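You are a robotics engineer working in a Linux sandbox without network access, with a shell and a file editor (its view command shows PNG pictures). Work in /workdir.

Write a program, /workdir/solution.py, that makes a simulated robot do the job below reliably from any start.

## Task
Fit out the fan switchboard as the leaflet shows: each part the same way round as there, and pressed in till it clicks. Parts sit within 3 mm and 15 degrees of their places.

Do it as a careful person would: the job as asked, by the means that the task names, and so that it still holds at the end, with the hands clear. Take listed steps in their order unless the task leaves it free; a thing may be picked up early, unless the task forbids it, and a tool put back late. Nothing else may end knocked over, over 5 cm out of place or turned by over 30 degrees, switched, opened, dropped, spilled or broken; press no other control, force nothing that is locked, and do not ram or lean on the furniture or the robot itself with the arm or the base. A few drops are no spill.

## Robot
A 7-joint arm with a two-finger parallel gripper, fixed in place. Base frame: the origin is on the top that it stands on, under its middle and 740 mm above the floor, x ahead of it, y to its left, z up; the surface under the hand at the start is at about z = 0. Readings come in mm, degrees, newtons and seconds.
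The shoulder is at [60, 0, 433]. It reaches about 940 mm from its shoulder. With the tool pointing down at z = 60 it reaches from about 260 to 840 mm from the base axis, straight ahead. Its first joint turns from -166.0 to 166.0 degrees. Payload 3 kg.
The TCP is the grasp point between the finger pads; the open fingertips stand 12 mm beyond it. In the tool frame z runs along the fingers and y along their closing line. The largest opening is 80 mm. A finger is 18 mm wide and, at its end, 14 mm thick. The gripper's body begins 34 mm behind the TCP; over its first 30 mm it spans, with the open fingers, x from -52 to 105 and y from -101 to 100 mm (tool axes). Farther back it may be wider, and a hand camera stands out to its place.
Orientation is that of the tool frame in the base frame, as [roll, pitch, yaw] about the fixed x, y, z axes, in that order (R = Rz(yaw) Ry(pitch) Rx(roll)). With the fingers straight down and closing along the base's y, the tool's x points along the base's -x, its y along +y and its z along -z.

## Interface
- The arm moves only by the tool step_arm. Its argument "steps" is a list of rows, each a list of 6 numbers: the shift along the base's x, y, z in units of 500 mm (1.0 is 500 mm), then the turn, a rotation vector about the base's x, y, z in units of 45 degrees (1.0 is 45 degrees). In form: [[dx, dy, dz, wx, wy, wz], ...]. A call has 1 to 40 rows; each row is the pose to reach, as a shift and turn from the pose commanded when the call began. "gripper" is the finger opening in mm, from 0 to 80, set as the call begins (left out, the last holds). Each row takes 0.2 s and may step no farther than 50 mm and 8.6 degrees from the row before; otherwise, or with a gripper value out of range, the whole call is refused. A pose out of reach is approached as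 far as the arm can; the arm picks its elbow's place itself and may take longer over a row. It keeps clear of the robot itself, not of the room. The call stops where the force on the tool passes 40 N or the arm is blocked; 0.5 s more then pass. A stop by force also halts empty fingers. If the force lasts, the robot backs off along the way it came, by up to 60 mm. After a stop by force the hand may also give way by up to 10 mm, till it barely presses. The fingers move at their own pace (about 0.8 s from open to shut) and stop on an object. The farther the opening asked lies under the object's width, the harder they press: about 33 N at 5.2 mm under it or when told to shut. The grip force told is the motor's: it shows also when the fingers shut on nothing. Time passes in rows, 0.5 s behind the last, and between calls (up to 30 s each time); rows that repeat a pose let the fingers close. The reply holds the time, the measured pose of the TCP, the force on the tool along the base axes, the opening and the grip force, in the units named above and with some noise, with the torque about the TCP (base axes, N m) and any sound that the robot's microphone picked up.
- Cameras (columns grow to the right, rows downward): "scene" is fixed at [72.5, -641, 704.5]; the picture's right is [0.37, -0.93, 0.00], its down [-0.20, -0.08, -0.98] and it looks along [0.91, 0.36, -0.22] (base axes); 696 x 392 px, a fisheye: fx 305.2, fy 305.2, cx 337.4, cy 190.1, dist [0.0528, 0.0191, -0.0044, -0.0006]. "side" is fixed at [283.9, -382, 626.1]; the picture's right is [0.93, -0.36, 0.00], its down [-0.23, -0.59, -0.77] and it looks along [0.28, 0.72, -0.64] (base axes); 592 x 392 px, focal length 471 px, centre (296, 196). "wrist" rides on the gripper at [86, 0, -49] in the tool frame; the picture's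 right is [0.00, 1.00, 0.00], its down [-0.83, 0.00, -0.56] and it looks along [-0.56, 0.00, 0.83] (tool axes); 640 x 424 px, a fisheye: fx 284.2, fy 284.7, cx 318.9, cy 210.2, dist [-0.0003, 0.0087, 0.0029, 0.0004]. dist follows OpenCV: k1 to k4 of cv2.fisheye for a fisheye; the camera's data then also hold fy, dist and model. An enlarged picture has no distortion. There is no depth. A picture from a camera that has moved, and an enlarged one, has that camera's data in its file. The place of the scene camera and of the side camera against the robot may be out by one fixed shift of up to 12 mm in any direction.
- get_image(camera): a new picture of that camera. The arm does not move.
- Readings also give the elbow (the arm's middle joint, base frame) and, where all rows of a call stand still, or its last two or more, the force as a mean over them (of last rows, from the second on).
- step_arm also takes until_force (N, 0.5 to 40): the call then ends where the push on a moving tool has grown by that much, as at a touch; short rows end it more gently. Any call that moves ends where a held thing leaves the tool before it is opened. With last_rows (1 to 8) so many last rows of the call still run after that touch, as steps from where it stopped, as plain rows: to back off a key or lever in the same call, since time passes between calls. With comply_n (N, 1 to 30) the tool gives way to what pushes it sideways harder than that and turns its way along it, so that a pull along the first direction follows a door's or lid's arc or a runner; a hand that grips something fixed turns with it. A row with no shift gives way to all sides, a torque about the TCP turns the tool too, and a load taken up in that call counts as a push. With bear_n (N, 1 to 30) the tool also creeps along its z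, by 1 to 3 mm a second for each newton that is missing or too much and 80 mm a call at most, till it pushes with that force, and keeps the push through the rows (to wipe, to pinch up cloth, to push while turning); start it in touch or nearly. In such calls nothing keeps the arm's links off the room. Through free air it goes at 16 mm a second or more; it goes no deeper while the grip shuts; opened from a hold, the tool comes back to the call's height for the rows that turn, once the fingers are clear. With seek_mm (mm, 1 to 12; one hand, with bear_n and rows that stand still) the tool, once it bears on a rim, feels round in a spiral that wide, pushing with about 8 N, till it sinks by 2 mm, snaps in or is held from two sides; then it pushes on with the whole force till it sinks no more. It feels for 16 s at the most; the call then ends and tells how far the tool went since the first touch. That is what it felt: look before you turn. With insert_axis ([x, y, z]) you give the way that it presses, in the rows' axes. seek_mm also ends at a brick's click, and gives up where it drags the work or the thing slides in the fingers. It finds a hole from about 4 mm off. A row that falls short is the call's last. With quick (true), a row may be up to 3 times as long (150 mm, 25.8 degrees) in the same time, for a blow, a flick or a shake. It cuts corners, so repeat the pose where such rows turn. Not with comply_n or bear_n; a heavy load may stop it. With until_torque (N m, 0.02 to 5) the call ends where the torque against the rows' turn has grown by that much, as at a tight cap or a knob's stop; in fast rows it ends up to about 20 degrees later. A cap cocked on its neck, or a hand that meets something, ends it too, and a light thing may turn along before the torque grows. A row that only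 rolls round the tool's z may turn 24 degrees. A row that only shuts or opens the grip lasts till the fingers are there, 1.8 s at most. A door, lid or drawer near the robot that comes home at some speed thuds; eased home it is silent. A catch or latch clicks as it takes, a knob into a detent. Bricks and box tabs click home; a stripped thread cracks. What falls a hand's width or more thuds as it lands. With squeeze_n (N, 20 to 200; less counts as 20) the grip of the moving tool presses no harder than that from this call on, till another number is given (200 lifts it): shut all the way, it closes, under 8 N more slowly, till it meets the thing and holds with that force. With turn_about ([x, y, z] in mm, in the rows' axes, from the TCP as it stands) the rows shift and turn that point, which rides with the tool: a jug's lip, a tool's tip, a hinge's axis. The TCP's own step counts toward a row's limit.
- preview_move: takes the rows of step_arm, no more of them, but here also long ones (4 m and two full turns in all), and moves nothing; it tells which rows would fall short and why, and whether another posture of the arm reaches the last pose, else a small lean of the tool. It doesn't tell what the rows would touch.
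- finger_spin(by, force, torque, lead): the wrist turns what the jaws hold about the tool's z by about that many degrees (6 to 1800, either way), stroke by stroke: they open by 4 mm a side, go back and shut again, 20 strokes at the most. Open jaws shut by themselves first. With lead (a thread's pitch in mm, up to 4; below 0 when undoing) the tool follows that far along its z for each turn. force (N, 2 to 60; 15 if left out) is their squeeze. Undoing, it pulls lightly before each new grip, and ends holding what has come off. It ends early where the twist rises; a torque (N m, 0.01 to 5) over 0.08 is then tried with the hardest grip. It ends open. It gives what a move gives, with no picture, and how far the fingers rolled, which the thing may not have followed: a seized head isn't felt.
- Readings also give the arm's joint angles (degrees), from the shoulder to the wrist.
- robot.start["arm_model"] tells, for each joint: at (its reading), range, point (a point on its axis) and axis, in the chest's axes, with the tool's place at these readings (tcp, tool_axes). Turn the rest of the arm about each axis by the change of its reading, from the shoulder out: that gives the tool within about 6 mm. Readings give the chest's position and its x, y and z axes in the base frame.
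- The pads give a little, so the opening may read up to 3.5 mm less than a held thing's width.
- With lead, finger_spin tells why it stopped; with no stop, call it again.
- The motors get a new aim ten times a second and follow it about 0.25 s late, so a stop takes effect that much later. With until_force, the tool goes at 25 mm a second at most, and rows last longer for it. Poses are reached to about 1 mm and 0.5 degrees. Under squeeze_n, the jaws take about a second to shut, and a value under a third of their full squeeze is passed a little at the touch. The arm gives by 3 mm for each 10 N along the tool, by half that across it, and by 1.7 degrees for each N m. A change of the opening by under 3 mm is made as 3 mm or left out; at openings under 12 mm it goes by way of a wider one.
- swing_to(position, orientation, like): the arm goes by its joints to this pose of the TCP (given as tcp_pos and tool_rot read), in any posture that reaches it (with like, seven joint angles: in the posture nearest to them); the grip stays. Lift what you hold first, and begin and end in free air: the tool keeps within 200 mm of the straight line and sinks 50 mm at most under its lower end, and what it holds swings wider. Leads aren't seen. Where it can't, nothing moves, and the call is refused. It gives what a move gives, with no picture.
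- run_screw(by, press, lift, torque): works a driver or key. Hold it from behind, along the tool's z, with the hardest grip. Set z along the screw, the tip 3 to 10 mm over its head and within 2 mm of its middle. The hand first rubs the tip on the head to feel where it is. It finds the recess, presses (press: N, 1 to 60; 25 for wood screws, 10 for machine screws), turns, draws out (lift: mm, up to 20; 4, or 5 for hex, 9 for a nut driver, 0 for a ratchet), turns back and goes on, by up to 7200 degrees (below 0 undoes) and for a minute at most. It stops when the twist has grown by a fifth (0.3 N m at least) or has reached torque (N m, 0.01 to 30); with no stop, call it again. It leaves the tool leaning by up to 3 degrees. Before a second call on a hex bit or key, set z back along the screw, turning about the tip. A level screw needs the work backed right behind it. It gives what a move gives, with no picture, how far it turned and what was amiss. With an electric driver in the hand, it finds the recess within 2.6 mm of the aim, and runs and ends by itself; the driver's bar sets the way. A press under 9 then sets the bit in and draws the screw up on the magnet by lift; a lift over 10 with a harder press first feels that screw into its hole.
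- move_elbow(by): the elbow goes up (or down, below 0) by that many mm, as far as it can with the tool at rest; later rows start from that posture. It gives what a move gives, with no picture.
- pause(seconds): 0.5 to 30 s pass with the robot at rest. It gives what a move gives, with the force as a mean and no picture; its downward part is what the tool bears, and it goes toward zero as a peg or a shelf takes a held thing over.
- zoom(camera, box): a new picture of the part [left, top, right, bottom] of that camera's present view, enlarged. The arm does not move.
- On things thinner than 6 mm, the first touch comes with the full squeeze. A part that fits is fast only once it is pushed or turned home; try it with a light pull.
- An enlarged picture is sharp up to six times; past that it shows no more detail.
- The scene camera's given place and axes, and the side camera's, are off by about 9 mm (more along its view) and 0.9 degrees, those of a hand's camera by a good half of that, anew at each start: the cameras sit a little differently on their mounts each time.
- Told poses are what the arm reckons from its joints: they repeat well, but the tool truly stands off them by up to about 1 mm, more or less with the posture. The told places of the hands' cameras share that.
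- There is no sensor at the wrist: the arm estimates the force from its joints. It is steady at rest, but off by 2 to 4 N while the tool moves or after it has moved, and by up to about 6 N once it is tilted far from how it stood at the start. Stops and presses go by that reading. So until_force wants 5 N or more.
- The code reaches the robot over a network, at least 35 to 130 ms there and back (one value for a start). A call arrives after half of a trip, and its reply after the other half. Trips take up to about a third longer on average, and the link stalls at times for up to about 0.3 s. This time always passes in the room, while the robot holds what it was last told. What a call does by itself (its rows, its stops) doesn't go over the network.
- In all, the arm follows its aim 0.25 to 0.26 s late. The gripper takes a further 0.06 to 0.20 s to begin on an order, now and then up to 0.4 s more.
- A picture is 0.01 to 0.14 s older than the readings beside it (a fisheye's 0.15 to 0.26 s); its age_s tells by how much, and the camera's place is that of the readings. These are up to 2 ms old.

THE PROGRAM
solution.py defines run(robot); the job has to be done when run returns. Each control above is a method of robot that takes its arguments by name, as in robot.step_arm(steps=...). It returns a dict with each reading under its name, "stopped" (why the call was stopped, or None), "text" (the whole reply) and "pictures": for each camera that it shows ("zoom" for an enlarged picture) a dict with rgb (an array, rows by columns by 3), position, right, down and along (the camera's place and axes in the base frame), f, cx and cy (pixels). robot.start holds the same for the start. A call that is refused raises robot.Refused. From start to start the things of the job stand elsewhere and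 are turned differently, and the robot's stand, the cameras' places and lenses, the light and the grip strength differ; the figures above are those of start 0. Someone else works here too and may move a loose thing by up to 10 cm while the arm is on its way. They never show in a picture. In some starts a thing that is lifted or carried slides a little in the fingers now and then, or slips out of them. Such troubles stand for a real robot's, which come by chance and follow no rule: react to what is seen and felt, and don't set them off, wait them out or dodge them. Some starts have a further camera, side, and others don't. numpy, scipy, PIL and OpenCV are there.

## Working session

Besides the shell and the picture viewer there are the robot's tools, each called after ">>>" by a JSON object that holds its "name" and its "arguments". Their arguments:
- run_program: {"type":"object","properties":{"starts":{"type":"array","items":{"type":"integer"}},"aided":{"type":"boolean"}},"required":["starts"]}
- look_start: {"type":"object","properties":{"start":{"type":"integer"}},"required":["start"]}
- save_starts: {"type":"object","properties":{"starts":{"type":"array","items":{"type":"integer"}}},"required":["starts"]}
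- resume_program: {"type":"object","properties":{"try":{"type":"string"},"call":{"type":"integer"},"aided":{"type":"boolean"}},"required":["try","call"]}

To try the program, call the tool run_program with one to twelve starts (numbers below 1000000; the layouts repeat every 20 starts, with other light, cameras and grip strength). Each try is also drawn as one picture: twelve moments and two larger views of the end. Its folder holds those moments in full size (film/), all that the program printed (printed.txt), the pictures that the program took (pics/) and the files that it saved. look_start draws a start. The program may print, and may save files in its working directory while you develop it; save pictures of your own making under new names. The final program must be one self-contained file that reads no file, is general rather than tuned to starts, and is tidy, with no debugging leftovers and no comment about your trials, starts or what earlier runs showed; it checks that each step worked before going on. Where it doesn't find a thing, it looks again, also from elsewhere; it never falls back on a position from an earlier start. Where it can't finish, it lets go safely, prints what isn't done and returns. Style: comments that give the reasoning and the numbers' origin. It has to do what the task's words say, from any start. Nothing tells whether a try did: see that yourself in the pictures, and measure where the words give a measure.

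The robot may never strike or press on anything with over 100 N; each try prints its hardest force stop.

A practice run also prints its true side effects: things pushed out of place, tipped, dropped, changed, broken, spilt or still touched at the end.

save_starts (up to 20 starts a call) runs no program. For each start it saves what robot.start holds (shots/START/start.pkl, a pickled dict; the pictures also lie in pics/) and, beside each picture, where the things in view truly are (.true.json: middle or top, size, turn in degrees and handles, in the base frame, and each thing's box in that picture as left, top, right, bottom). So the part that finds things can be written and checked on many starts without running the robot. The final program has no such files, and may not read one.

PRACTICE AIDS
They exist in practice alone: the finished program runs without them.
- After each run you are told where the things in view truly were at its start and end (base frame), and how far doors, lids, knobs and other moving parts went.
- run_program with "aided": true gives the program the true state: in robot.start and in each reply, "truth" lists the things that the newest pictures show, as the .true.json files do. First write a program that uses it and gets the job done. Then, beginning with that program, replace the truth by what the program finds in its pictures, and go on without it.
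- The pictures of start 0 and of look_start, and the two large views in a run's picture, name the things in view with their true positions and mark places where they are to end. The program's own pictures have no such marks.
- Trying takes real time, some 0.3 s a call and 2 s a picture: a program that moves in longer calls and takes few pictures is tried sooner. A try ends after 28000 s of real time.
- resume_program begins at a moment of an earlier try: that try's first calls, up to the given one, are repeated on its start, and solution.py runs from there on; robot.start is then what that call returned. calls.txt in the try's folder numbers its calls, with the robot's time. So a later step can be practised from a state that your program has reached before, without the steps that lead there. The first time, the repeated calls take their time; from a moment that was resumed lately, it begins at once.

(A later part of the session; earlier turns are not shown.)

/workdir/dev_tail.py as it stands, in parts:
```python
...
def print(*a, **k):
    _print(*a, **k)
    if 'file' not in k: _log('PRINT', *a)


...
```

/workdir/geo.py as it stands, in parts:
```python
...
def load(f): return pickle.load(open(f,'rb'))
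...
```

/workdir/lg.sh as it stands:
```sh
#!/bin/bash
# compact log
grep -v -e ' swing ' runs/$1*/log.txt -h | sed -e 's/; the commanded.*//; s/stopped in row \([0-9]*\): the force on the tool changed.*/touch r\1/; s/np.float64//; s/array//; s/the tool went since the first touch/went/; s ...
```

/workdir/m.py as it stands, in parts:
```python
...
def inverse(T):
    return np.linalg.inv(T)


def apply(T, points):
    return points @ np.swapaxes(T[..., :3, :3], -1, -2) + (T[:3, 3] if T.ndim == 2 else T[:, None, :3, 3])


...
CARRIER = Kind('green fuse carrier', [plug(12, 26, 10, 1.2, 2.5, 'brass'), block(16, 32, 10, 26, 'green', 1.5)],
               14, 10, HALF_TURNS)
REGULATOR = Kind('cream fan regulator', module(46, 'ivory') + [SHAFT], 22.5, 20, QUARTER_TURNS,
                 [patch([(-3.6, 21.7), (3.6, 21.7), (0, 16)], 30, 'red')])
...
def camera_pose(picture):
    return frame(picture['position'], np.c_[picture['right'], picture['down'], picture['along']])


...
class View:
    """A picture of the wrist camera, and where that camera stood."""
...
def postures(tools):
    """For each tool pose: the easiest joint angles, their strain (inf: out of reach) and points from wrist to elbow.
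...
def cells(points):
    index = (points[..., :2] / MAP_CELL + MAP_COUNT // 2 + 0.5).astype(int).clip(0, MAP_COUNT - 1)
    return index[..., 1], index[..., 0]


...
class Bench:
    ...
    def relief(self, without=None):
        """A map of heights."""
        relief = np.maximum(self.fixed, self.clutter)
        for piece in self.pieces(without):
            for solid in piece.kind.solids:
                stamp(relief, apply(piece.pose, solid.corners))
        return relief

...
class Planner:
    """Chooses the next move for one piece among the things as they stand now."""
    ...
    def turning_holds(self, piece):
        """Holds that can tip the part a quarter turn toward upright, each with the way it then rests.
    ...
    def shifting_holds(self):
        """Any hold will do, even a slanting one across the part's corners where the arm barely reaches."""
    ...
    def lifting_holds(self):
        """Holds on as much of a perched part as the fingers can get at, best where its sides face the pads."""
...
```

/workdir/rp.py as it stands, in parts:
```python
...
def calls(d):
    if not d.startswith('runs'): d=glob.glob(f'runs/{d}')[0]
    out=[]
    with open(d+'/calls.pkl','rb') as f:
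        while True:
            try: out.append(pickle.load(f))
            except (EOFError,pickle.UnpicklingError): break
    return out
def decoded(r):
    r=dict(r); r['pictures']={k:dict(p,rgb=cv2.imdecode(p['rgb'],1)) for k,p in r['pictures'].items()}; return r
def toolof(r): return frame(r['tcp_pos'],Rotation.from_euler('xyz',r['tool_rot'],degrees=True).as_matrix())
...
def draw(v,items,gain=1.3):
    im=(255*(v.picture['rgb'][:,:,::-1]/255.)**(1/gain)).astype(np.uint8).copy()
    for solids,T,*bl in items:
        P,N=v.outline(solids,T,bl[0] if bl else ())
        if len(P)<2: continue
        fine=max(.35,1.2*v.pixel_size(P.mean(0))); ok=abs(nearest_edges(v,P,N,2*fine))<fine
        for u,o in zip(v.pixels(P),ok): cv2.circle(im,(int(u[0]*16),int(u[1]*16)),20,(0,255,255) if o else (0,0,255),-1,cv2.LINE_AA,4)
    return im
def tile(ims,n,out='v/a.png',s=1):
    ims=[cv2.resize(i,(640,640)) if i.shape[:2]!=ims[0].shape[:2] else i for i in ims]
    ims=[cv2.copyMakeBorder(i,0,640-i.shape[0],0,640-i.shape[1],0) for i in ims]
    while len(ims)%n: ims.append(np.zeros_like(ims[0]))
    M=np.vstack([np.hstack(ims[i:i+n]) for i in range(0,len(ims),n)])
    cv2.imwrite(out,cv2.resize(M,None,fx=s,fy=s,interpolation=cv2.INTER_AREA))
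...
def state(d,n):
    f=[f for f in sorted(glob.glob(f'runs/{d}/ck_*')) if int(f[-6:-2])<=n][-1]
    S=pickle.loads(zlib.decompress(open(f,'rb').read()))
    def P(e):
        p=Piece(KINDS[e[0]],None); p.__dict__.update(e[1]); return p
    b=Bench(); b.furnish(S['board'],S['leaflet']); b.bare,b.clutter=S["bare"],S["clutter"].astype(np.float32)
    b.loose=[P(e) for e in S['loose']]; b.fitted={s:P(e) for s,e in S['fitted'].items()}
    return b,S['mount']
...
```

```bash
cd /workdir && grep -c leant runs/01[5-9]*/calls.txt | grep -v ':0'; cat kin.py | head -30; cat > /tmp/a.py <<'EOF'
import sys; sys.path.insert(0,'/workdir')
from rp import *
def stream(d):
    with open(f'{d}/calls.pkl','rb') as f:
        n=0
        while True:
            try: yield n,pickle.load(f)
            except Exception: return
            n+=1
for d in sorted(glob.glob('runs/01[5-9]*')):
    dev=[]
    for n,(nm,kw,r) in stream(d):
        if isinstance(r,str) or 'tcp_pos' not in r: continue
        if 'leant' in r['text'] or 'struck' in r['text']:
            T=toolof(r); q7=np.radians(r['joint angles'][6]); jog=T[:3,1]*np.sin(q7)-T[:3,0]*np.cos(q7); w=T[:3,3]-207*T[:3,2]-88*jog
            b,_=state(d[5:],max(n,100)); B=inverse(b.board); j,s,l=postures(T[None])
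            print(d,n,[x for x in r['text'].split('\n') if 'leant' in x or 'struck' in x],'tcp',apply(B,T[:3,3]).round(),'wrist',apply(B,w).round(),'bulge',apply(B,w+60*np.cross(jog,T[:3,2])).round(),'elbow',apply(B,np.array(r['elbow'])).round(),'\n  planned',j[0].round(),apply(B,l[0][[0,1,3,-1]]).round().tolist())
        if nm=='step_arm' and len(kw['steps'])>6:
            T=toolof(r); j,s,l=postures(T[None])
            if np.isfinite(s[0]): dev.append(abs(j[0][6]-r['joint angles'][6]))
    if d[5:8] in('019','018'): print(d,np.percentile(dev,[50,90,99,100]).round())
EOF
python /tmp/a.py
```

```text
import numpy as np
SHOULDER=np.array([60.,0,433]); UPPER,FORE,JOG,WRIST_OFF,WRIST_LEN=316.,384.,82.5,88.,207.
QLIM=np.array([[-164,164],[-99,99],[-164,164],[6,174],[-164,164],[-33,179],[-209,119.]])
def dot(a,b): return np.sum(a*b,-1)
def turn(v,axis,ang):
    c,s=np.cos(ang)[...,None],np.sin(ang)[...,None]
    return v*c+np.cross(axis,v)*s+axis*dot(axis,v)[...,None]*(1-c)
def angle_about(a,b,axis): return np.arctan2(dot(np.cross(a,b),axis),dot(a,b))
UP=np.array([0,0,1.])
def fk(q):
    q=np.radians(np.asarray(q,float)); q1,q2,q3,q4,q5,q6,q7=np.moveaxis(q,-1,0)
    m2=np.stack([-np.sin(q1),np.cos(q1),0*q1],-1)
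    a3=turn(UP+0*m2,m2,q2); m4=turn(m2,a3,q3); a5=turn(a3,m4,q4); m6=turn(m4,a5,q5); z=turn(a5,m6,q6)
    E=SHOULDER+UPPER*a3+JOG*np.cross(m4,a3); W=E-JOG*np.cross(m4,a5)+FORE*a5
    u=np.cross(z,m6); x=turn(-u,z,q7)
    return W+WRIST_OFF*u+WRIST_LEN*z,np.stack([x,np.cross(z,x),z],-1),E,W,a5,m6
def ik_all(p,R,step=4):
    q7=np.radians(np.repeat(np.arange(QLIM[6,0],QLIM[6,1],step),2)); br=np.resize([1,-1],len(q7))
    x,y,z=(R[...,None,:,k] for k in range(3))
    u=y*np.sin(q7)[:,None]-x*np.cos(q7)[:,None]; m6=np.cross(u,z)
    d=p[...,None,:]-WRIST_LEN*z-WRIST_OFF*u-SHOULDER; L=np.linalg.norm(d,axis=-1); d=d/L[...,None]
    lu,lf=np.hypot(UPPER,JOG),np.hypot(FORE,JOG); ou,of=np.arctan2(JOG,UPPER),np.arctan2(JOG,FORE)
    with np.errstate(invalid='ignore'):
        q4=np.arccos((L*L-lu*lu-lf*lf)/(2*lu*lf))+ou+of
        beta=np.arccos((L*L+lf*lf-lu*lu)/(2*L*lf))+of
        A,B=dot(z,d),dot(u,d)
        q6=np.arctan2(B,A)+br*np.arccos(np.cos(beta)/np.hypot(A,B))
    q6=(q6+np.pi/2)%(2*np.pi)-np.pi/2
    a5=z*np.cos(q6)[...,None]+u*np.sin(q6)[...,None]
    m4=np.cross(d,a5)/np.sin(beta)[...,None]; a3=turn(a5,m4,-q4)
runs/016_start24 336 ['the upper arm leant on something, up to 27 N'] tcp [-357.  220.   66.] wrist [-470.  247.  258.] bulge [-512.  209.  239.] elbow [-477.   34.  589.] 
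  planned [ 22.  46.  -9. 115. -30.  63. -44.] [[-493.0, 304.0, 196.0], [-505.0, 210.0, 245.0], [-464.0, 252.0, 260.0], [-469.0, 118.0, 621.0]]
runs/016_start24 367 ['the upper arm leant on something, up to 13 N'] tcp [-356.  219.   66.] wrist [-478.  246.  253.] bulge [-518.  207.  232.] elbow [-488.   31.  582.] 
  planned [ 21.  47.  -7. 114. -33.  66. -31.] [[-499.0, 303.0, 189.0], [-509.0, 210.0, 241.0], [-471.0, 253.0, 256.0], [-467.0, 121.0, 617.0]]
runs/016_start24 368 ['the upper arm leant on something, up to 10 N'] tcp [-356.  219.   66.] wrist [-478.  246.  253.] bulge [-518.  207.  232.] elbow [-488.   31.  582.] 
  planned [ 21.  47.  -7. 114. -33.  66. -31.] [[-499.0, 303.0, 189.0], [-509.0, 210.0, 241.0], [-471.0, 253.0, 256.0], [-467.0, 121.0, 617.0]]
runs/016_start24 369 ['the upper arm leant on something, up to 10 N'] tcp [-356.  219.   66.] wrist [-478.  246.  253.] bulge [-518.  207.  232.] elbow [-488.   31.  582.] 
  planned [ 21.  47.  -7. 114. -33.  66. -31.] [[-499.0, 303.0, 189.0], [-509.0, 210.0, 241.0], [-471.0, 253.0, 256.0], [-467.0, 121.0, 617.0]]
runs/016_start24 370 ['the upper arm leant on something, up to 19 N'] tcp [-357.  218.   91.] wrist [-479.  245.  277.] bulge [-520.  207.  256.] elbow [-484.   22.  601.] 
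  planned [ 20.  43.  -6. 116. -34.  68. -32.] [[-500.0, 302.0, 214.0], [-510.0, 210.0, 265.0], [-471.0, 253.0, 281.0], [-457.0, 112.0, 638.0]]
runs/016_start24 394 ['the upper arm leant on something, up to 51 N'] tcp [-355.  220.   68.] wrist [-475.  248.  256.] bulge [-515.  208.  236.] elbow [-478.   35.  586.] 
  planned [ 22.  47.  -8. 114. -33.  65. -32.] [[-498.0, 303.0, 191.0], [-508.0, 210.0, 242.0], [-470.0, 253.0, 258.0], [-469.0, 120.0, 618.0]]
runs/016_start24 427 ['the upper arm leant on something, up to 38 N'] tcp [-356.  223.   67.] wrist [-446.  239.  273.] bulge [-496.  212.  253.] elbow [-477.   26.  601.] 
  planned [ 15.  42.  -6. 118. -28.  56. -94.] [[-465.0, 308.0, 222.0], [-480.0, 212.0, 264.0], [-433.0, 248.0, 277.0], [-432.0, 118.0, 639.0]]
runs/016_start24 452 ['the upper arm leant on something, up to 22 N'] tcp [-357.  222.   66.] wrist [-451.  240.  270.] bulge [-499.  210.  250.] elbow [-477.   27.  599.] 
  planned [ 19.  43.  -8. 118. -27.  56. -86.] [[-471.0, 307.0, 217.0], [-486.0, 211.0, 260.0], [-441.0, 247.0, 273.0], [-446.0, 117.0, 635.0]]
runs/016_start24 481 ['the upper arm leant on something, up to 28 N'] tcp [-358.  221.   67.] wrist [-455.  240.  269.] bulge [-502.  208.  249.] elbow [-477.   28.  598.] 
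  planned [ 17.  43.  -6. 118. -29.  58. -77.] [[-477.0, 305.0, 214.0], [-489.0, 210.0, 259.0], [-445.0, 248.0, 273.0], [-443.0, 118.0, 634.0]]
runs/016_start24 506 ['the upper arm leant on something, up to 16 N'] tcp [-357.  221.   67.] wrist [-462.  241.  265.] bulge [-508.  209.  244.] elbow [-488.   26.  592.] 
  planned [ 20.  44.  -8. 117. -29.  60. -65.] [[-481.0, 306.0, 208.0], [-495.0, 211.0, 254.0], [-451.0, 250.0, 269.0], [-456.0, 118.0, 629.0]]
runs/016_start24 507 ['the upper arm leant on something, up to 9 N'] tcp [-357.  221.   67.] wrist [-462.  241.  264.] bulge [-508.  209.  243.] elbow [-488.   26.  592.] 
  planned [ 20.  44.  -8. 117. -29.  59. -65.] [[-481.0, 306.0, 208.0], [-495.0, 211.0, 254.0], [-451.0, 250.0, 269.0], [-456.0, 118.0, 629.0]]
runs/016_start24 508 ['the upper arm leant on something, up to 9 N'] tcp [-357.  221.   67.] wrist [-462.  241.  264.] bulge [-508.  209.  243.] elbow [-488.   26.  592.] 
  planned [ 20.  44.  -8. 117. -29.  59. -65.] [[-481.0, 306.0, 208.0], [-495.0, 211.0, 254.0], [-451.0, 250.0, 269.0], [-456.0, 118.0, 629.0]]
runs/016_start24 509 ['the upper arm leant on something, up to 15 N'] tcp [-357.  220.   91.] wrist [-463.  240.  288.] bulge [-509.  208.  267.] elbow [-484.   16.  610.] 
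  planned [ 19.  41.  -7. 118. -30.  62. -65.] [[-482.0, 305.0, 232.0], [-495.0, 210.0, 278.0], [-452.0, 249.0, 293.0], [-446.0, 107.0, 650.0]]
runs/016_start24 532 ['the upper arm leant on something, up to 19 N'] tcp [-356.  221.   66.] wrist [-460.  244.  264.] bulge [-505.  210.  245.] elbow [-477.   31.  594.] 
  planned [ 21.  45.  -9. 116. -28.  59. -64.] [[-482.0, 306.0, 206.0], [-496.0, 211.0, 252.0], [-453.0, 250.0, 267.0], [-460.0, 117.0, 627.0]]
runs/016_start24 558 ['the upper arm leant on something, up to 43 N'] tcp [-355.  220.   66.] wrist [-465.  245.  261.] bulge [-508.  208.  241.] elbow [-477.   32.  591.] 
  planned [ 20.  45.  -8. 116. -31.  62. -51.] [[-488.0, 304.0, 201.0], [-499.0, 210.0, 249.0], [-458.0, 251.0, 264.0], [-460.0, 119.0, 625.0]]
runs/016_start24 585 ['the upper arm leant on something, up to 69 N'] tcp [-353.  222.   69.] wrist [-469.  249.  260.] bulge [-511.  211.  240.] elbow [-477.   34.  588.] 
  planned [ 23.  46. -10. 115. -30.  64. -39.] [[-491.0, 307.0, 197.0], [-505.0, 213.0, 245.0], [-464.0, 254.0, 262.0], [-472.0, 117.0, 621.0]]
runs/016_start24 618 ['the upper arm leant on something, up to 58 N'] tcp [-357.  224.   68.] wrist [-447.  240.  274.] bulge [-496.  212.  254.] elbow [-477.   25.  601.] 
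  planned [ 15.  42.  -5. 118. -28.  56. -94.] [[-465.0, 309.0, 223.0], [-480.0, 213.0, 266.0], [-433.0, 249.0, 278.0], [-430.0, 118.0, 639.0]]
runs/016_start24 647 ['the upper arm leant on something, up to 29 N'] tcp [-358.  223.   67.] wrist [-452.  239.  271.] bulge [-500.  209.  251.] elbow [-477.   26.  600.] 
  planned [ 19.  43.  -9. 118. -27.  56. -86.] [[-472.0, 306.0, 218.0], [-487.0, 210.0, 260.0], [-442.0, 246.0, 274.0], [-449.0, 116.0, 635.0]]
runs/016_start24 672 ['the upper arm leant on something, up to 53 N'] tcp [-355.  222.   66.] wrist [-454.  241.  268.] bulge [-501.  209.  248.] elbow [-477.   28.  597.] 
  planned [ 18.  44.  -7. 117. -29.  58. -74.] [[-475.0, 307.0, 212.0], [-488.0, 211.0, 257.0], [-444.0, 249.0, 271.0], [-445.0, 119.0, 632.0]]
runs/016_start24 700 ['the upper arm leant on something, up to 17 N'] tcp [-356.  221.   66.] wrist [-460.  240.  264.] bulge [-507.  208.  243.] elbow [-488.   25.  592.] 
  planned [ 20.  44.  -8. 117. -29.  59. -69.] [[-480.0, 305.0, 208.0], [-493.0, 210.0, 254.0], [-450.0, 249.0, 269.0], [-456.0, 118.0, 629.0]]
runs/016_start24 701 ['the upper arm leant on something, up to 15 N'] tcp [-356.  220.   66.] wrist [-460.  240.  264.] bulge [-506.  208.  243.] elbow [-488.   25.  592.] 
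  planned [ 20.  44.  -8. 117. -28.  59. -69.] [[-480.0, 305.0, 208.0], [-493.0, 210.0, 254.0], [-450.0, 249.0, 268.0], [-456.0, 117.0, 629.0]]
runs/016_start24 702 ['the upper arm leant on something, up to 13 N'] tcp [-356.  220.   66.] wrist [-460.  240.  264.] bulge [-506.  208.  243.] elbow [-488.   25.  592.] 
  planned [ 20.  44.  -8. 117. -28.  59. -69.] [[-480.0, 305.0, 208.0], [-493.0, 210.0, 254.0], [-450.0, 249.0, 268.0], [-456.0, 117.0, 629.0]]
runs/016_start24 703 ['the upper arm leant on something, up to 18 N'] tcp [-358.  220.   91.] wrist [-462.  239.  289.] bulge [-508.  207.  268.] elbow [-484.   15.  611.] 
  planned [ 19.  40.  -7. 119. -30.  61. -69.] [[-482.0, 304.0, 233.0], [-495.0, 209.0, 278.0], [-451.0, 248.0, 293.0], [-446.0, 107.0, 650.0]]
runs/016_start24 726 ['the upper arm leant on something, up to 28 N'] tcp [-358.  222.   66.] wrist [-459.  244.  265.] bulge [-505.  210.  246.] elbow [-477.   30.  595.] 
  planned [ 19.  44.  -8. 117. -29.  59. -68.] [[-481.0, 307.0, 209.0], [-494.0, 211.0, 254.0], [-451.0, 250.0, 269.0], [-453.0, 119.0, 629.0]]
runs/016_start24 756 ['the upper arm leant on something, up to 30 N'] tcp [-357.  220.   66.] wrist [-463.  243.  263.] bulge [-507.  208.  244.] elbow [-477.   31.  594.] 
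  planned [ 18.  45.  -6. 116. -31.  61. -59.] [[-486.0, 304.0, 204.0], [-496.0, 210.0, 252.0], [-455.0, 251.0, 267.0], [-449.0, 121.0, 628.0]]
runs/016_start24 786 ['the upper arm leant on something, up to 46 N'] tcp [-356.  220.   68.] wrist [-466.  245.  262.] bulge [-509.  208.  242.] elbow [-477.   31.  592.] 
  planned [ 21.  45.  -8. 116. -31.  62. -49.] [[-490.0, 304.0, 201.0], [-501.0, 210.0, 249.0], [-460.0, 251.0, 265.0], [-462.0, 118.0, 625.0]]
runs/016_start24 813 ['the upper arm leant on something, up to 17 N'] tcp [-357.  220.   67.] wrist [-471.  247.  259.] bulge [-513.  209.  239.] elbow [-477.   34.  588.] 
  planned [ 22.  46.  -9. 115. -30.  63. -41.] [[-494.0, 305.0, 196.0], [-506.0, 211.0, 245.0], [-466.0, 252.0, 261.0], [-470.0, 118.0, 621.0]]
runs/016_start24 840 ['the upper arm leant on something, up to 44 N'] tcp [-354.  219.   67.] wrist [-475.  249.  254.] bulge [-515.  209.  234.] elbow [-477.   36.  584.] 
  planned [ 22.  47.  -8. 114. -33.  66. -27.] [[-498.0, 303.0, 189.0], [-509.0, 211.0, 240.0], [-471.0, 254.0, 256.0], [-470.0, 121.0, 616.0]]
runs/016_start24 869 ['the upper arm leant on something, up to 40 N'] tcp [-358.  223.   68.] wrist [-446.  238.  274.] bulge [-496.  210.  255.] elbow [-476.   25.  603.] 
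  planned [ 15.  42.  -5. 119. -28.  56. -93.] [[-465.0, 307.0, 224.0], [-479.0, 211.0, 266.0], [-433.0, 247.0, 279.0], [-430.0, 118.0, 640.0]]
runs/016_start24 894 ['the upper arm leant on something, up to 34 N'] tcp [-358.  221.   66.] wrist [-451.  239.  270.] bulge [-499.  209.  250.] elbow [-477.   27.  599.] 
  planned [ 19.  43.  -8. 118. -27.  56. -86.] [[-471.0, 306.0, 217.0], [-486.0, 210.0, 259.0], [-441.0, 246.0, 273.0], [-448.0, 116.0, 635.0]]
runs/016_start24 923 ['the upper arm leant on something, up to 43 N'] tcp [-356.  222.   66.] wrist [-455.  243.  267.] bulge [-502.  211.  247.] elbow [-477.   29.  596.] 
  planned [ 17.  44.  -6. 117. -29.  59. -75.] [[-476.0, 308.0, 212.0], [-489.0, 213.0, 257.0], [-445.0, 251.0, 271.0], [-443.0, 120.0, 632.0]]
runs/016_start24 952 ['the upper arm leant on something, up to 31 N'] tcp [-356.  222.   67.] wrist [-453.  240.  269.] bulge [-500.  208.  250.] elbow [-477.   27.  599.] 
  planned [ 17.  43.  -6. 118. -30.  58. -78.] [[-474.0, 306.0, 215.0], [-486.0, 210.0, 260.0], [-442.0, 248.0, 273.0], [-440.0, 119.0, 635.0]]
runs/016_start24 977 ['the upper arm leant on something, up to 21 N'] tcp [-356.  221.   65.] wrist [-458.  241.  264.] bulge [-504.  208.  244.] elbow [-480.   29.  594.] 
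  planned [ 20.  44.  -8. 117. -29.  59. -69.] [[-479.0, 305.0, 208.0], [-492.0, 210.0, 253.0], [-448.0, 248.0, 268.0], [-454.0, 118.0, 629.0]]
runs/016_start24 1007 ['the upper arm leant on something, up to 16 N'] tcp [-356.  220.   66.] wrist [-460.  244.  263.] bulge [-505.  209.  244.] elbow [-477.   31.  593.] 
  planned [ 21.  45.  -9. 116. -28.  60. -64.] [[-483.0, 306.0, 205.0], [-497.0, 211.0, 251.0], [-453.0, 249.0, 266.0], [-462.0, 117.0, 627.0]]
runs/016_start24 1033 ['the upper arm leant on something, up to 35 N'] tcp [-356.  221.   67.] wrist [-465.  245.  262.] bulge [-508.  209.  242.] elbow [-477.   32.  592.] 
  planned [ 20.  45.  -7. 116. -31.  62. -51.] [[-488.0, 305.0, 202.0], [-499.0, 211.0, 250.0], [-458.0, 252.0, 265.0], [-458.0, 119.0, 625.0]]
runs/016_start24 1060 ['the upper arm leant on something, up to 22 N'] tcp [-356.  220.   66.] wrist [-471.  247.  257.] bulge [-513.  208.  238.] elbow [-478.   34.  587.] 
  planned [ 23.  46. -10. 115. -30.  63. -42.] [[-494.0, 304.0, 195.0], [-507.0, 210.0, 243.0], [-466.0, 251.0, 260.0], [-474.0, 118.0, 619.0]]
runs/016_start24 1156 ['the upper arm leant on something, up to 41 N'] tcp [-339.   15.   46.] wrist [-339.  -38.  264.] bulge [-386.  -75.  255.] elbow [-483.    2.  627.] 
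  planned [ 20.  38.   2. 165.  44. -18. -93.] [[-389.0, 31.0, 246.0], [-474.0, -31.0, 229.0], [-420.0, -51.0, 245.0], [-467.0, 91.0, 598.0]]
runs/016_start24 1487 ['the upper arm leant on something, up to 57 N'] tcp [-355.  221.   68.] wrist [-469.  247.  260.] bulge [-511.  209.  240.] elbow [-477.   33.  590.] 
  planned [ 22.  46.  -9. 115. -30.  63. -43.] [[-492.0, 305.0, 198.0], [-504.0, 211.0, 246.0], [-463.0, 252.0, 262.0], [-469.0, 118.0, 622.0]]
runs/016_start24 1514 ['the upper arm leant on something, up to 46 N'] tcp [-355.  219.   67.] wrist [-474.  249.  256.] bulge [-515.  210.  236.] elbow [-477.   35.  586.] 
  planned [ 19.  46.  -6. 114. -33.  66. -31.] [[-497.0, 305.0, 192.0], [-507.0, 212.0, 244.0], [-468.0, 255.0, 258.0], [-459.0, 123.0, 619.0]]
runs/016_start24 1543 ['the upper arm leant on something, up to 34 N'] tcp [-356.  223.   66.] wrist [-446.  238.  272.] bulge [-495.  210.  253.] elbow [-477.   26.  601.] 
  planned [ 16.  42.  -6. 119. -27.  56. -94.] [[-465.0, 307.0, 221.0], [-479.0, 211.0, 264.0], [-433.0, 247.0, 276.0], [-433.0, 118.0, 638.0]]
runs/016_start24 1568 ['the upper arm leant on something, up to 25 N'] tcp [-358.  222.   66.] wrist [-452.  240.  269.] bulge [-500.  210.  250.] elbow [-477.   27.  599.] 
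  planned [ 19.  43.  -8. 118. -27.  57. -86.] [[-473.0, 307.0, 216.0], [-488.0, 211.0, 259.0], [-442.0, 247.0, 273.0], [-449.0, 117.0, 634.0]]
runs/016_start24 1593 ['the upper arm leant on something, up to 49 N'] tcp [-355.  222.   67.] wrist [-456.  241.  266.] bulge [-503.  211.  245.] elbow [-488.   25.  593.] 
  planned [ 17.  44.  -6. 117. -29.  59. -73.] [[-474.0, 307.0, 212.0], [-487.0, 212.0, 257.0], [-443.0, 250.0, 271.0], [-443.0, 120.0, 632.0]]
runs/016_start24 1594 ['the upper arm leant on something, up to 15 N'] tcp [-355.  222.   67.] wrist [-456.  241.  266.] bulge [-503.  210.  245.] elbow [-488.   25.  593.] 
  planned [ 17.  44.  -7. 117. -29.  59. -73.] [[-474.0, 307.0, 212.0], [-487.0, 212.0, 257.0], [-443.0, 250.0, 271.0], [-443.0, 120.0, 632.0]]
runs/016_start24 1595 ['the upper arm leant on something, up to 7 N'] tcp [-355.  222.   67.] wrist [-456.  241.  266.] bulge [-503.  210.  245.] elbow [-488.   25.  593.] 
  planned [ 17.  44.  -7. 117. -29.  59. -73.] [[-474.0, 307.0, 212.0], [-487.0, 212.0, 257.0], [-443.0, 250.0, 271.0], [-443.0, 120.0, 632.0]]
runs/016_start24 1596 ['the upper arm leant on something, up to 10 N'] tcp [-354.  222.   92.] wrist [-456.  241.  291.] bulge [-503.  211.  270.] elbow [-483.   15.  612.] 
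  planned [ 16.  40.  -5. 119. -30.  61. -73.] [[-474.0, 308.0, 237.0], [-487.0, 212.0, 282.0], [-443.0, 250.0, 296.0], [-433.0, 109.0, 653.0]]
runs/016_start24 1622 ['the upper arm leant on something, up to 65 N'] tcp [-355.  222.   68.] wrist [-454.  242.  269.] bulge [-501.  210.  249.] elbow [-477.   28.  598.] 
  planned [ 18.  43.  -7. 117. -29.  58. -73.] [[-475.0, 307.0, 214.0], [-488.0, 211.0, 259.0], [-444.0, 249.0, 273.0], [-445.0, 118.0, 634.0]]
runs/016_start24 1651 ['the upper arm leant on something, up to 47 N'] tcp [-354.  222.   66.] wrist [-458.  244.  264.] bulge [-504.  210.  244.] elbow [-478.   30.  594.] 
  planned [ 21.  45. -10. 117. -28.  59. -64.] [[-480.0, 307.0, 207.0], [-495.0, 211.0, 252.0], [-451.0, 250.0, 267.0], [-462.0, 117.0, 627.0]]
runs/016_start24 1677 ['the upper arm leant on something, up to 31 N'] tcp [-357.  220.   66.] wrist [-466.  246.  262.] bulge [-509.  210.  242.] elbow [-477.   32.  591.] 
  planned [ 19.  45.  -6. 115. -31.  62. -53.] [[-488.0, 306.0, 202.0], [-499.0, 212.0, 250.0], [-458.0, 253.0, 265.0], [-453.0, 121.0, 625.0]]
runs/016_start24 1703 ['the upper arm leant on something, up to 21 N'] tcp [-357.  220.   65.] wrist [-470.  246.  258.] bulge [-513.  208.  238.] elbow [-480.   33.  588.] 
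  planned [ 23.  46.  -9. 115. -30.  63. -45.] [[-493.0, 304.0, 196.0], [-505.0, 210.0, 244.0], [-465.0, 251.0, 260.0], [-471.0, 118.0, 620.0]]
runs/016_start24 1730 ['the upper arm leant on something, up to 17 N'] tcp [-357.  219.   66.] wrist [-476.  247.  255.] bulge [-516.  207.  235.] elbow [-480.   34.  586.] 
  planned [ 20.  46.  -7. 114. -33.  65. -34.] [[-499.0, 303.0, 192.0], [-508.0, 210.0, 243.0], [-469.0, 253.0, 258.0], [-464.0, 121.0, 619.0]]
runs/016_start24 1761 ['the upper arm leant on something, up to 40 N'] tcp [-355.  219.   67.] wrist [-475.  248.  254.] bulge [-515.  207.  235.] elbow [-477.   36.  585.] 
  planned [ 22.  47.  -8. 114. -33.  65. -27.] [[-499.0, 302.0, 190.0], [-509.0, 210.0, 241.0], [-471.0, 253.0, 256.0], [-471.0, 120.0, 617.0]]
runs/016_start24 1790 ['the upper arm leant on something, up to 44 N'] tcp [-358.  224.   68.] wrist [-448.  240.  273.] bulge [-497.  213.  254.] elbow [-477.   26.  601.] 
  planned [ 15.  42.  -5. 118. -28.  56. -92.] [[-466.0, 309.0, 222.0], [-481.0, 213.0, 265.0], [-434.0, 249.0, 278.0], [-430.0, 119.0, 639.0]]
runs/016_start24 1815 ['the upper arm leant on something, up to 40 N'] tcp [-356.  223.   68.] wrist [-451.  240.  272.] bulge [-498.  210.  252.] elbow [-477.   26.  600.] 
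  planned [ 20.  43.  -9. 118. -26.  56. -84.] [[-471.0, 307.0, 218.0], [-486.0, 211.0, 261.0], [-441.0, 247.0, 275.0], [-450.0, 115.0, 636.0]]
runs/016_start24 1840 ['the upper arm leant on something, up to 28 N'] tcp [-357.  222.   65.] wrist [-455.  241.  267.] bulge [-502.  210.  247.] elbow [-477.   29.  596.] 
  planned [ 17.  44.  -6. 117. -29.  58. -76.] [[-476.0, 307.0, 212.0], [-488.0, 211.0, 257.0], [-444.0, 250.0, 271.0], [-441.0, 120.0, 632.0]]
runs/016_start24 1868 ['the upper arm leant on something, up to 19 N'] tcp [-358.  223.   67.] wrist [-460.  244.  266.] bulge [-506.  211.  246.] elbow [-480.   29.  594.] 
  planned [ 19.  44.  -8. 116. -29.  60. -68.] [[-481.0, 308.0, 209.0], [-494.0, 213.0, 255.0], [-451.0, 251.0, 270.0], [-453.0, 118.0, 630.0]]
runs/016_start24 1894 ['the upper arm leant on something, up to 40 N'] tcp [-355.  220.   66.] wrist [-460.  243.  264.] bulge [-504.  208.  244.] elbow [-476.   31.  594.] 
  planned [ 18.  44.  -6. 116. -31.  61. -59.] [[-483.0, 304.0, 205.0], [-493.0, 210.0, 253.0], [-451.0, 250.0, 267.0], [-447.0, 121.0, 629.0]]
runs/016_start24 1924 ['the upper arm leant on something, up to 75 N'] tcp [-355.  220.   67.] wrist [-466.  245.  260.] bulge [-509.  208.  241.] elbow [-477.   32.  591.] 
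  planned [ 21.  45.  -9. 116. -30.  62. -50.] [[-489.0, 304.0, 199.0], [-501.0, 210.0, 247.0], [-460.0, 251.0, 263.0], [-464.0, 118.0, 623.0]]
runs/016_start24 1951 ['the upper arm leant on something, up to 35 N'] tcp [-357.  220.   66.] wrist [-472.  247.  258.] bulge [-514.  209.  238.] elbow [-480.   33.  587.] 
  planned [ 23.  46. -10. 115. -30.  63. -41.] [[-495.0, 304.0, 195.0], [-507.0, 210.0, 244.0], [-467.0, 252.0, 260.0], [-473.0, 118.0, 620.0]]
runs/016_start24 1978 ['the upper arm leant on something, up to 22 N'] tcp [-357.  219.   67.] wrist [-476.  249.  256.] bulge [-517.  209.  236.] elbow [-478.   35.  586.] 
  planned [ 20.  47.  -6. 114. -33.  66. -33.] [[-499.0, 304.0, 191.0], [-509.0, 212.0, 243.0], [-470.0, 255.0, 258.0], [-462.0, 122.0, 619.0]]
runs/016_start24 2009 ['the upper arm leant on something, up to 46 N'] tcp [-358.  220.   67.] wrist [-475.  248.  257.] bulge [-516.  209.  237.] elbow [-477.   35.  587.] 
  planned [ 24.  47. -10. 114. -30.  64. -37.] [[-498.0, 304.0, 193.0], [-511.0, 211.0, 242.0], [-471.0, 252.0, 259.0], [-478.0, 117.0, 618.0]]
runs/016_start24 2040 ['the upper arm leant on something, up to 37 N'] tcp [-355.  219.   66.] wrist [-470.  246.  258.] bulge [-512.  207.  238.] elbow [-478.   33.  588.] 
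  planned [ 24.  46. -11. 115. -30.  63. -39.] [[-493.0, 303.0, 195.0], [-506.0, 209.0, 243.0], [-466.0, 250.0, 260.0], [-476.0, 117.0, 620.0]]
runs/016_start24 2071 ['the upper arm leant on something, up to 36 N'] tcp [-356.  219.   67.] wrist [-477.  248.  254.] bulge [-517.  208.  235.] elbow [-477.   36.  585.] 
  planned [ 22.  47.  -8. 114. -33.  66. -28.] [[-500.0, 303.0, 189.0], [-511.0, 210.0, 241.0], [-472.0, 253.0, 257.0], [-471.0, 120.0, 617.0]]
runs/016_start24 2100 ['the upper arm leant on something, up to 36 N'] tcp [-355.  224.   67.] wrist [-446.  240.  272.] bulge [-495.  212.  252.] elbow [-477.   26.  600.] 
  planned [ 16.  43.  -6. 118. -28.  56. -94.] [[-464.0, 309.0, 220.0], [-479.0, 213.0, 263.0], [-433.0, 249.0, 276.0], [-433.0, 119.0, 637.0]]
runs/016_start24 2129 ['the upper arm leant on something, up to 40 N'] tcp [-357.  221.   66.] wrist [-450.  238.  270.] bulge [-498.  208.  250.] elbow [-477.   26.  600.] 
  planned [ 19.  43.  -8. 118. -27.  56. -87.] [[-470.0, 305.0, 217.0], [-485.0, 209.0, 260.0], [-439.0, 245.0, 274.0], [-446.0, 116.0, 635.0]]
runs/016_start24 2154 ['the upper arm leant on something, up to 43 N'] tcp [-358.  221.   66.] wrist [-455.  240.  268.] bulge [-502.  209.  249.] elbow [-477.   28.  598.] 
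  planned [ 17.  43.  -6. 117. -30.  58. -75.] [[-476.0, 306.0, 213.0], [-488.0, 210.0, 259.0], [-444.0, 249.0, 272.0], [-441.0, 119.0, 634.0]]
runs/016_start24 2179 ['the upper arm leant on something, up to 18 N'] tcp [-356.  221.   66.] wrist [-460.  240.  265.] bulge [-506.  208.  244.] elbow [-488.   25.  593.] 
  planned [ 20.  44.  -9. 117. -28.  59. -67.] [[-480.0, 305.0, 209.0], [-493.0, 209.0, 254.0], [-449.0, 248.0, 269.0], [-456.0, 117.0, 630.0]]
runs/016_start24 2180 ['the upper arm leant on something, up to 14 N'] tcp [-356.  221.   66.] wrist [-460.  240.  265.] bulge [-506.  208.  244.] elbow [-488.   25.  593.] 
  planned [ 20.  44.  -9. 117. -28.  59. -67.] [[-480.0, 305.0, 209.0], [-493.0, 209.0, 254.0], [-449.0, 248.0, 269.0], [-456.0, 117.0, 630.0]]
runs/016_start24 2181 ['the upper arm leant on something, up to 13 N'] tcp [-356.  221.   66.] wrist [-460.  240.  265.] bulge [-506.  208.  244.] elbow [-488.   25.  593.] 
  planned [ 20.  44.  -9. 117. -28.  59. -67.] [[-480.0, 305.0, 209.0], [-493.0, 209.0, 254.0], [-449.0, 248.0, 269.0], [-456.0, 117.0, 630.0]]
runs/016_start24 2182 ['the upper arm leant on something, up to 35 N'] tcp [-355.  219.   68.] wrist [-460.  239.  266.] bulge [-506.  207.  245.] elbow [-488.   24.  594.] 
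  planned [ 20.  44.  -9. 117. -28.  59. -67.] [[-479.0, 304.0, 210.0], [-493.0, 209.0, 255.0], [-449.0, 248.0, 270.0], [-456.0, 116.0, 631.0]]
runs/016_start24 2183 ['the upper arm leant on something, up to 44 N'] tcp [-355.  221.   59.] wrist [-458.  240.  257.] bulge [-504.  208.  237.] elbow [-488.   29.  587.] 
  planned [ 20.  45.  -9. 117. -28.  58. -67.] [[-478.0, 305.0, 202.0], [-492.0, 210.0, 247.0], [-448.0, 248.0, 261.0], [-458.0, 120.0, 623.0]]
runs/016_start24 2184 ['the upper arm leant on something, up to 27 N'] tcp [-355.  221.   59.] wrist [-458.  240.  257.] bulge [-504.  208.  237.] elbow [-488.   29.  587.] 
  planned [ 20.  45.  -9. 117. -28.  58. -67.] [[-478.0, 305.0, 202.0], [-492.0, 210.0, 247.0], [-448.0, 248.0, 261.0], [-458.0, 120.0, 623.0]]
runs/016_start24 2185 ['the upper arm leant on something, up to 23 N'] tcp [-355.  221.   59.] wrist [-459.  241.  258.] bulge [-505.  209.  237.] elbow [-488.   29.  587.] 
  planned [ 20.  45.  -9. 116. -28.  58. -66.] [[-479.0, 306.0, 202.0], [-492.0, 210.0, 247.0], [-448.0, 249.0, 262.0], [-457.0, 121.0, 624.0]]
runs/016_start24 2186 ['the upper arm leant on something, up to 21 N'] tcp [-356.  220.  104.] wrist [-460.  239.  302.] bulge [-506.  208.  281.] elbow [-480.   10.  620.] 
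  planned [ 17.  38.  -6. 120. -30.  62. -67.] [[-480.0, 305.0, 247.0], [-493.0, 209.0, 292.0], [-449.0, 248.0, 306.0], [-439.0, 101.0, 661.0]]
runs/018_start18 [ 8. 26. 44. 57.]
runs/018_start19 [ 4. 20. 33. 56.]
runs/019_start39 [ 6. 22. 42. 62.]
runs/019_start43 [ 6. 25. 29. 34.]
runs/019_start44 237 ['the forearm leant on something, up to 59 N'] tcp [-461.  189.   64.] wrist [-474.  116.  276.] bulge [-531.  136.  280.] elbow [-435.    6.  651.] 
  planned [  5.  33.   8. 144.   5.   5.  65.] [[-445.0, 199.0, 270.0], [-493.0, 104.0, 278.0], [-434.0, 112.0, 274.0], [-401.0, 99.0, 656.0]]
runs/019_start44 238 ['the forearm leant on something, up to 7 N'] tcp [-461.  189.   64.] wrist [-474.  116.  276.] bulge [-531.  136.  280.] elbow [-435.    6.  651.] 
  planned [  5.  33.   8. 144.   5.   5.  65.] [[-445.0, 199.0, 270.0], [-493.0, 104.0, 278.0], [-434.0, 112.0, 274.0], [-401.0, 99.0, 656.0]]
runs/019_start44 239 ['the forearm leant on something, up to 6 N'] tcp [-461.  189.   64.] wrist [-474.  116.  276.] bulge [-531.  136.  280.] elbow [-435.    6.  651.] 
  planned [  5.  33.   8. 144.   5.   5.  65.] [[-445.0, 199.0, 270.0], [-493.0, 104.0, 278.0], [-434.0, 112.0, 274.0], [-401.0, 99.0, 656.0]]
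runs/019_start44 240 ['the forearm leant on something, up to 7 N'] tcp [-461.  189.  109.] wrist [-467.  114.  321.] bulge [-525.  129.  325.] elbow [-433.  -31.  685.] 
  planned [  7.  25.   8. 147.   9.  10.  62.] [[-445.0, 199.0, 316.0], [-497.0, 106.0, 324.0], [-438.0, 111.0, 319.0], [-404.0, 61.0, 698.0]]
runs/019_start44 [  6.  21.  42. 121.]
runs/019_start45 [  6.  22.  52. 104.]
```

```bash
cd /workdir && ./lg.sh 019_start39 150 | grep -A22 'INJECT.*regulator' | grep -v PRINT| cut -c1-130; ./lg.sh 019_start45 150 | grep -A16 -e 'INJECT.*carrier' | grep -v PRINT | cut -c1-130;  ./lg.sh 019_start45 150 | grep -A60 -e 'INJECT.*black' | grep -v -e PRINT -e ' seat ' -e 'call '| cut -c1-130 | head -34; cat > /tmp/a.py <<'EOF'
import sys; sys.path.insert(0,'/workdir')
from rp import *
b,mount=state('019_start43',1740)
p=[p for p in b.loose if p.kind is CARRIER][0]
print(p.pose,p.perched,apply(inverse(b.leaflet),p.middle))
P=Planner(b,p)
print(len(P.spots),len(P.shifting_holds()),len(P.lifting_holds()),len(P.turning_holds(p)))
R=b.relief(p); r,c=cells(p.middle); print(R[r-24:r+25:4,c-40:c+41:4].round().astype(int))
EOF
python /tmp/a.py
```

```text
 INJECT 513 cream fan regulator [-70.1 97.3 93. ]
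 SETBACK 515 in travel the arm dropped it (test)
 fallen 526 cream fan regulator 130 None
 scan 526 [572. 97.] + ['cream fan regulator [647. 67. 25.] up-0.9'] - []
== 526 t917 step 7 cream fan regulator [652.8 65.9 37.2] up-0.90 y-104
 SETBACK 530 in confirm the cream fan regulator is not where it was
 scan 537 [643. 67.] + ['cream fan regulator [647. 68. 25.] up-0.9'] - []
== 537 t934 step 7 cream fan regulator [652.7 66.2 37.1] up-0.89 y-103
 SETBACK 541 in confirm the cream fan regulator is not where it was
 scan 548 [644. 67.] + ['cream fan regulator [647. 69. 25.] up-0.9'] - []
== 548 t950 step 7 cream fan regulator [652.9 67.4 37. ] up-0.89 y-103
 SETBACK 552 in confirm the cream fan regulator is not where it was
 scan 559 [644. 69.] + ['cream fan regulator [647. 66. 25.] up-0.9'] - []
== 559 t965 step 7 cream fan regulator [652.6 65. 37.1] up-0.89 y-104
 SETBACK 563 in confirm the cream fan regulator is not where it was
 scan 570 [644. 66.] + ['cream fan regulator [647. 69. 25.] up-0.9'] - []
== 570 t979 step 7 cream fan regulator [652.8 68. 37. ] up-0.89 y-103
 SETBACK 574 in confirm the cream fan regulator is not where it was
 INJECT 699 green fuse carrier [-118.9 95.9 77.1]
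 SETBACK 701 in travel the arm dropped it (test)
 fallen 710 green fuse carrier 130 [-90.1 81.4 53.6] up0.50 y-60
 scan 710 [634. 149.] + ['green fuse carrier [606. 149. 60.] up0.5'] - []
== 710 t1273 step 6 green fuse carrier [604.4 159.8 53.6] up0.50 y165
 fallen 714 green fuse carrier 25 None
 SETBACK 714 in confirm the green fuse carrier is not where it was
 fallen 723 green fuse carrier 130 [-75. 90.7 39.9] up0.65 y-54
 scan 723 [608. 148.] + ['green fuse carrier [607. 149. 48.] up0.6'] - []
== 723 t1295 step 6 green fuse carrier [600.3 142.6 39.9] up0.65 y172
 fallen 727 green fuse carrier 25 None
 SETBACK 727 in confirm the green fuse carrier is not where it was
 fallen 736 green fuse carrier 130 None
 scan 736 [609. 155.] + ['green fuse carrier [634. 162. 13.] up1.0'] - []
 INJECT 1055 black dimmer knob [-15.6 -83.5 77.6]
 SETBACK 1057 in travel the arm dropped it (test)
 fallen 1068 black dimmer knob 130 None
 scan 1068 [428. 216.] + ['black dimmer knob [383. 277. 8.] up1.0'] - []
== 1068 t1884 step 10 black dimmer knob [382.9 276.7 -0. ] up1.00 y90
 confirm 1072 [-0.1 -0.7 0.2] [-0. -0.2 0. ] [1.0, 1.0, 0.56]
 take 1076 [ 41. 425. 18. 0. 0. -49.] w 18.1 reads 17.3 cost 0.0
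 line_up 1082 in hand [-0. 0.8 -0.1] [-0.3 0. -0. ] [1.0, 1.0] home [ 1.7 -0. 34.7] [ 0. -0.1 -0.1]
 press 1087 False [-2.3 2.5 -7.8] [-0. -0. -0.2] F [0.2, 3.4, 3.1]
 line_up 1092 in hand [-0.1 0.2 1.4] [-0.1 0. 0. ] [1.0, 1.0] home [ 1.5 0.3 36.7] [-0.1 -0.2 0.1]
 press 1097 False [-2.3 -2. -8.9] [-0.3 -0.1 0.4] F [3.6, 1.0, 4.7]
 line_up 1102 in hand [ 0. -0. -0.1] [-0.3 0. 0. ] [1.0, 1.0] home [ 2.1 0.1 34.9] [ 0.4 -0.3 0.1]
 press 1107 False [ 2.4 -2.3 -8.9] [ 0.2 -0.1 0.5] F [2.8, 0.0, 3.9]
 SETBACK 1108 in fit the black dimmer knob does not go in
 SETBACK 1113 in travel the arm stopped in row 16: the held thing left the tool
 fallen 1121 black dimmer knob 130 None
 scan 1121 [455. 179.] + ['black dimmer knob [411. 269. 8.] up1.0'] - []
== 1121 t2006 step 10 black dimmer knob [411.4 268.6 0. ] up1.00 y90
 confirm 1129 [-0.4 -0.1 0.3] [-0. -0.3 0. ] [0.99, 0.78, 0.99]
 take 1133 [ 37. 442. 18. 0. 0. -83.] w 18.1 reads 17.3 cost 0.0
 line_up 1140 in hand [-0.4 0.8 -0.3] [-0.3 -0.2 -0. ] [1.0, 1.0] home [ 1.9 1.3 34.6] [-0.2 -0.3 -0.3]
 press 1145 False [ 2.6 3.1 -7.6] [ 0.1 -0.2 -0.1] F [2.7, 2.3, 1.0]
 line_up 1150 in hand [-0.3 0.1 1.3] [-0.1 -0. 0. ] [1.0, 1.0] home [ 1.2 0.3 35.9] [-0.1 -0.4 -0.3]
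 press 1155 False [ 3.6 -2.7 -8.9] [ 0.2 -0.1 0.5] F [1.5, 0.2, 3.6]
 line_up 1160 in hand [ 0.1 -0.1 -0. ] [-0.2 -0.1 0. ] [1.0, 1.0] home [ 1.3 -0. 34.9] [ 0.2 -0.3 0. ]
 press 1165 False [ 3.7 -2.2 -9.2] [ 0.1 -0. 0.2] F [2.0, 0.5, 1.2]
 SETBACK 1166 in fit the black dimmer knob does not go in
 put 1183 [ 48. 451. 62. -0. 0. -186.]
 scan 1190 [456. 180.] + [] - []
== 1190 t2162 step 10 black dimmer knob [364. 332. 16.] up-1.00 y24
 confirm 1198 [ 0.9 2.5 -0.6] [ 0.4 0. -0.3] [0.96, 0.97, 0.61]
 take 1202 [ 47. 459. 17. 14. 32. -157.] w 18.0 reads 17.0 cost 2.8
 put 1212 [ 48. 458. 62. -25. 45. -30.]
== 1212 t2198 step 10 black dimmer knob [365.6 340.5 9. ] up0.00 y168
[[  0.62   0.78  -0.   447.13]
 [  0.78  -0.62   0.02 461.23]
 [  0.01  -0.01  -1.    22.72]
 [  0.     0.     0.     1.  ]] False [-54.86 -29.87   9.98]
10 0 32 0
[[ 11  11   0   0   0   0   0   0   0   0   0   0   0   8  21  35  49  63  77  91 104]
 [ 11  11   0   0   0   0   0   0   0   0   0   0   0   7  20  34  48  62  76  90 103]
 [ 11  11   0   0   0   0   0   0   0   0   0   0   0   6  19  33  47  61  75  89 102]
 [ 11  11   0   0   0   0   0   0   0   0   0   0   0   5  18  32  46  60  74  88 101]
 [ 11  11   0   0   0   0   0   0   0   0   0   0   0   4  17  31  45  59  73  87 100]
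 [ 11  11   0   0   0   0   0   0   0   0   0   0   0   3  16  30  44  58  72  86  99]
 [ 11  11   0   0   0   0   0   0   0   0   0   0   0   2  15  29  43  57  71  85  98]
 [ 11  11   0   0   0   0   0   0   0   0   0   0   0   1  14  28  42  56  70  84  97]
 [ 11  11   0   0   0   0   0   0   0   0   0   0   0   0  13  27  41  55  69  83  96]
 [ 11  11   0   0   0   0   0   0   0   0   0   0   0   0  12  26  40  54  68  82  95]
 [ 11  11   0   0   0   0   0   0   0   0   0   0   0   0  11  25  39  53  67  81  94]
 [ 11  11   0   0   0   0   0   0   0   0   0   0   0   0  10  24  38  52  66  80  93]
 [ 11  11   0   0   0   0   0   0   0   0   0   0   0   0   9  23  37  51  65  79  92]]
```

```bash
cd /workdir && cat >> rp.py <<'EOF'

def some_views(d,ns,mount):
    V={}
    with open(glob.glob(f'runs/{d}')[0]+'/calls.pkl','rb') as f:
        for n in range(max(ns)+1):
            name,kw,r=pickle.load(f)
            if isinstance(r,str): continue
            if n==0: cam=inverse(toolof(r))@camera_pose(r['pictures']['wrist'])
            if 'tcp_pos' in r: last=r
            if n in ns:
                p=list(decoded(r)['pictures'].values())[0]; p['position']=apply(toolof(last),cam[:3,3]); V[n]=View(p,toolof(last),last['width'],mount)
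    return V
EOF
cat > /tmp/a.py <<'EOF'
import sys; sys.path.insert(0,'/workdir')
from rp import *
ims=[]
for d,ck,ns,k in (('019_start39',526,(526,530),REGULATOR),('019_start45',710,(710,714),CARRIER),('019_start45',723,(723,727),CARRIER)):
    b,mount=state(d,ck); p=[p for p in b.loose if p.kind is k][0]
    for n,v in some_views(d,ns,mount).items(): ims.append(draw(v,[(k.solids,p.pose)],1.4))
tile(ims,3,s=0.7)
EOF
python /tmp/a.py
```

```text
(no output)
```

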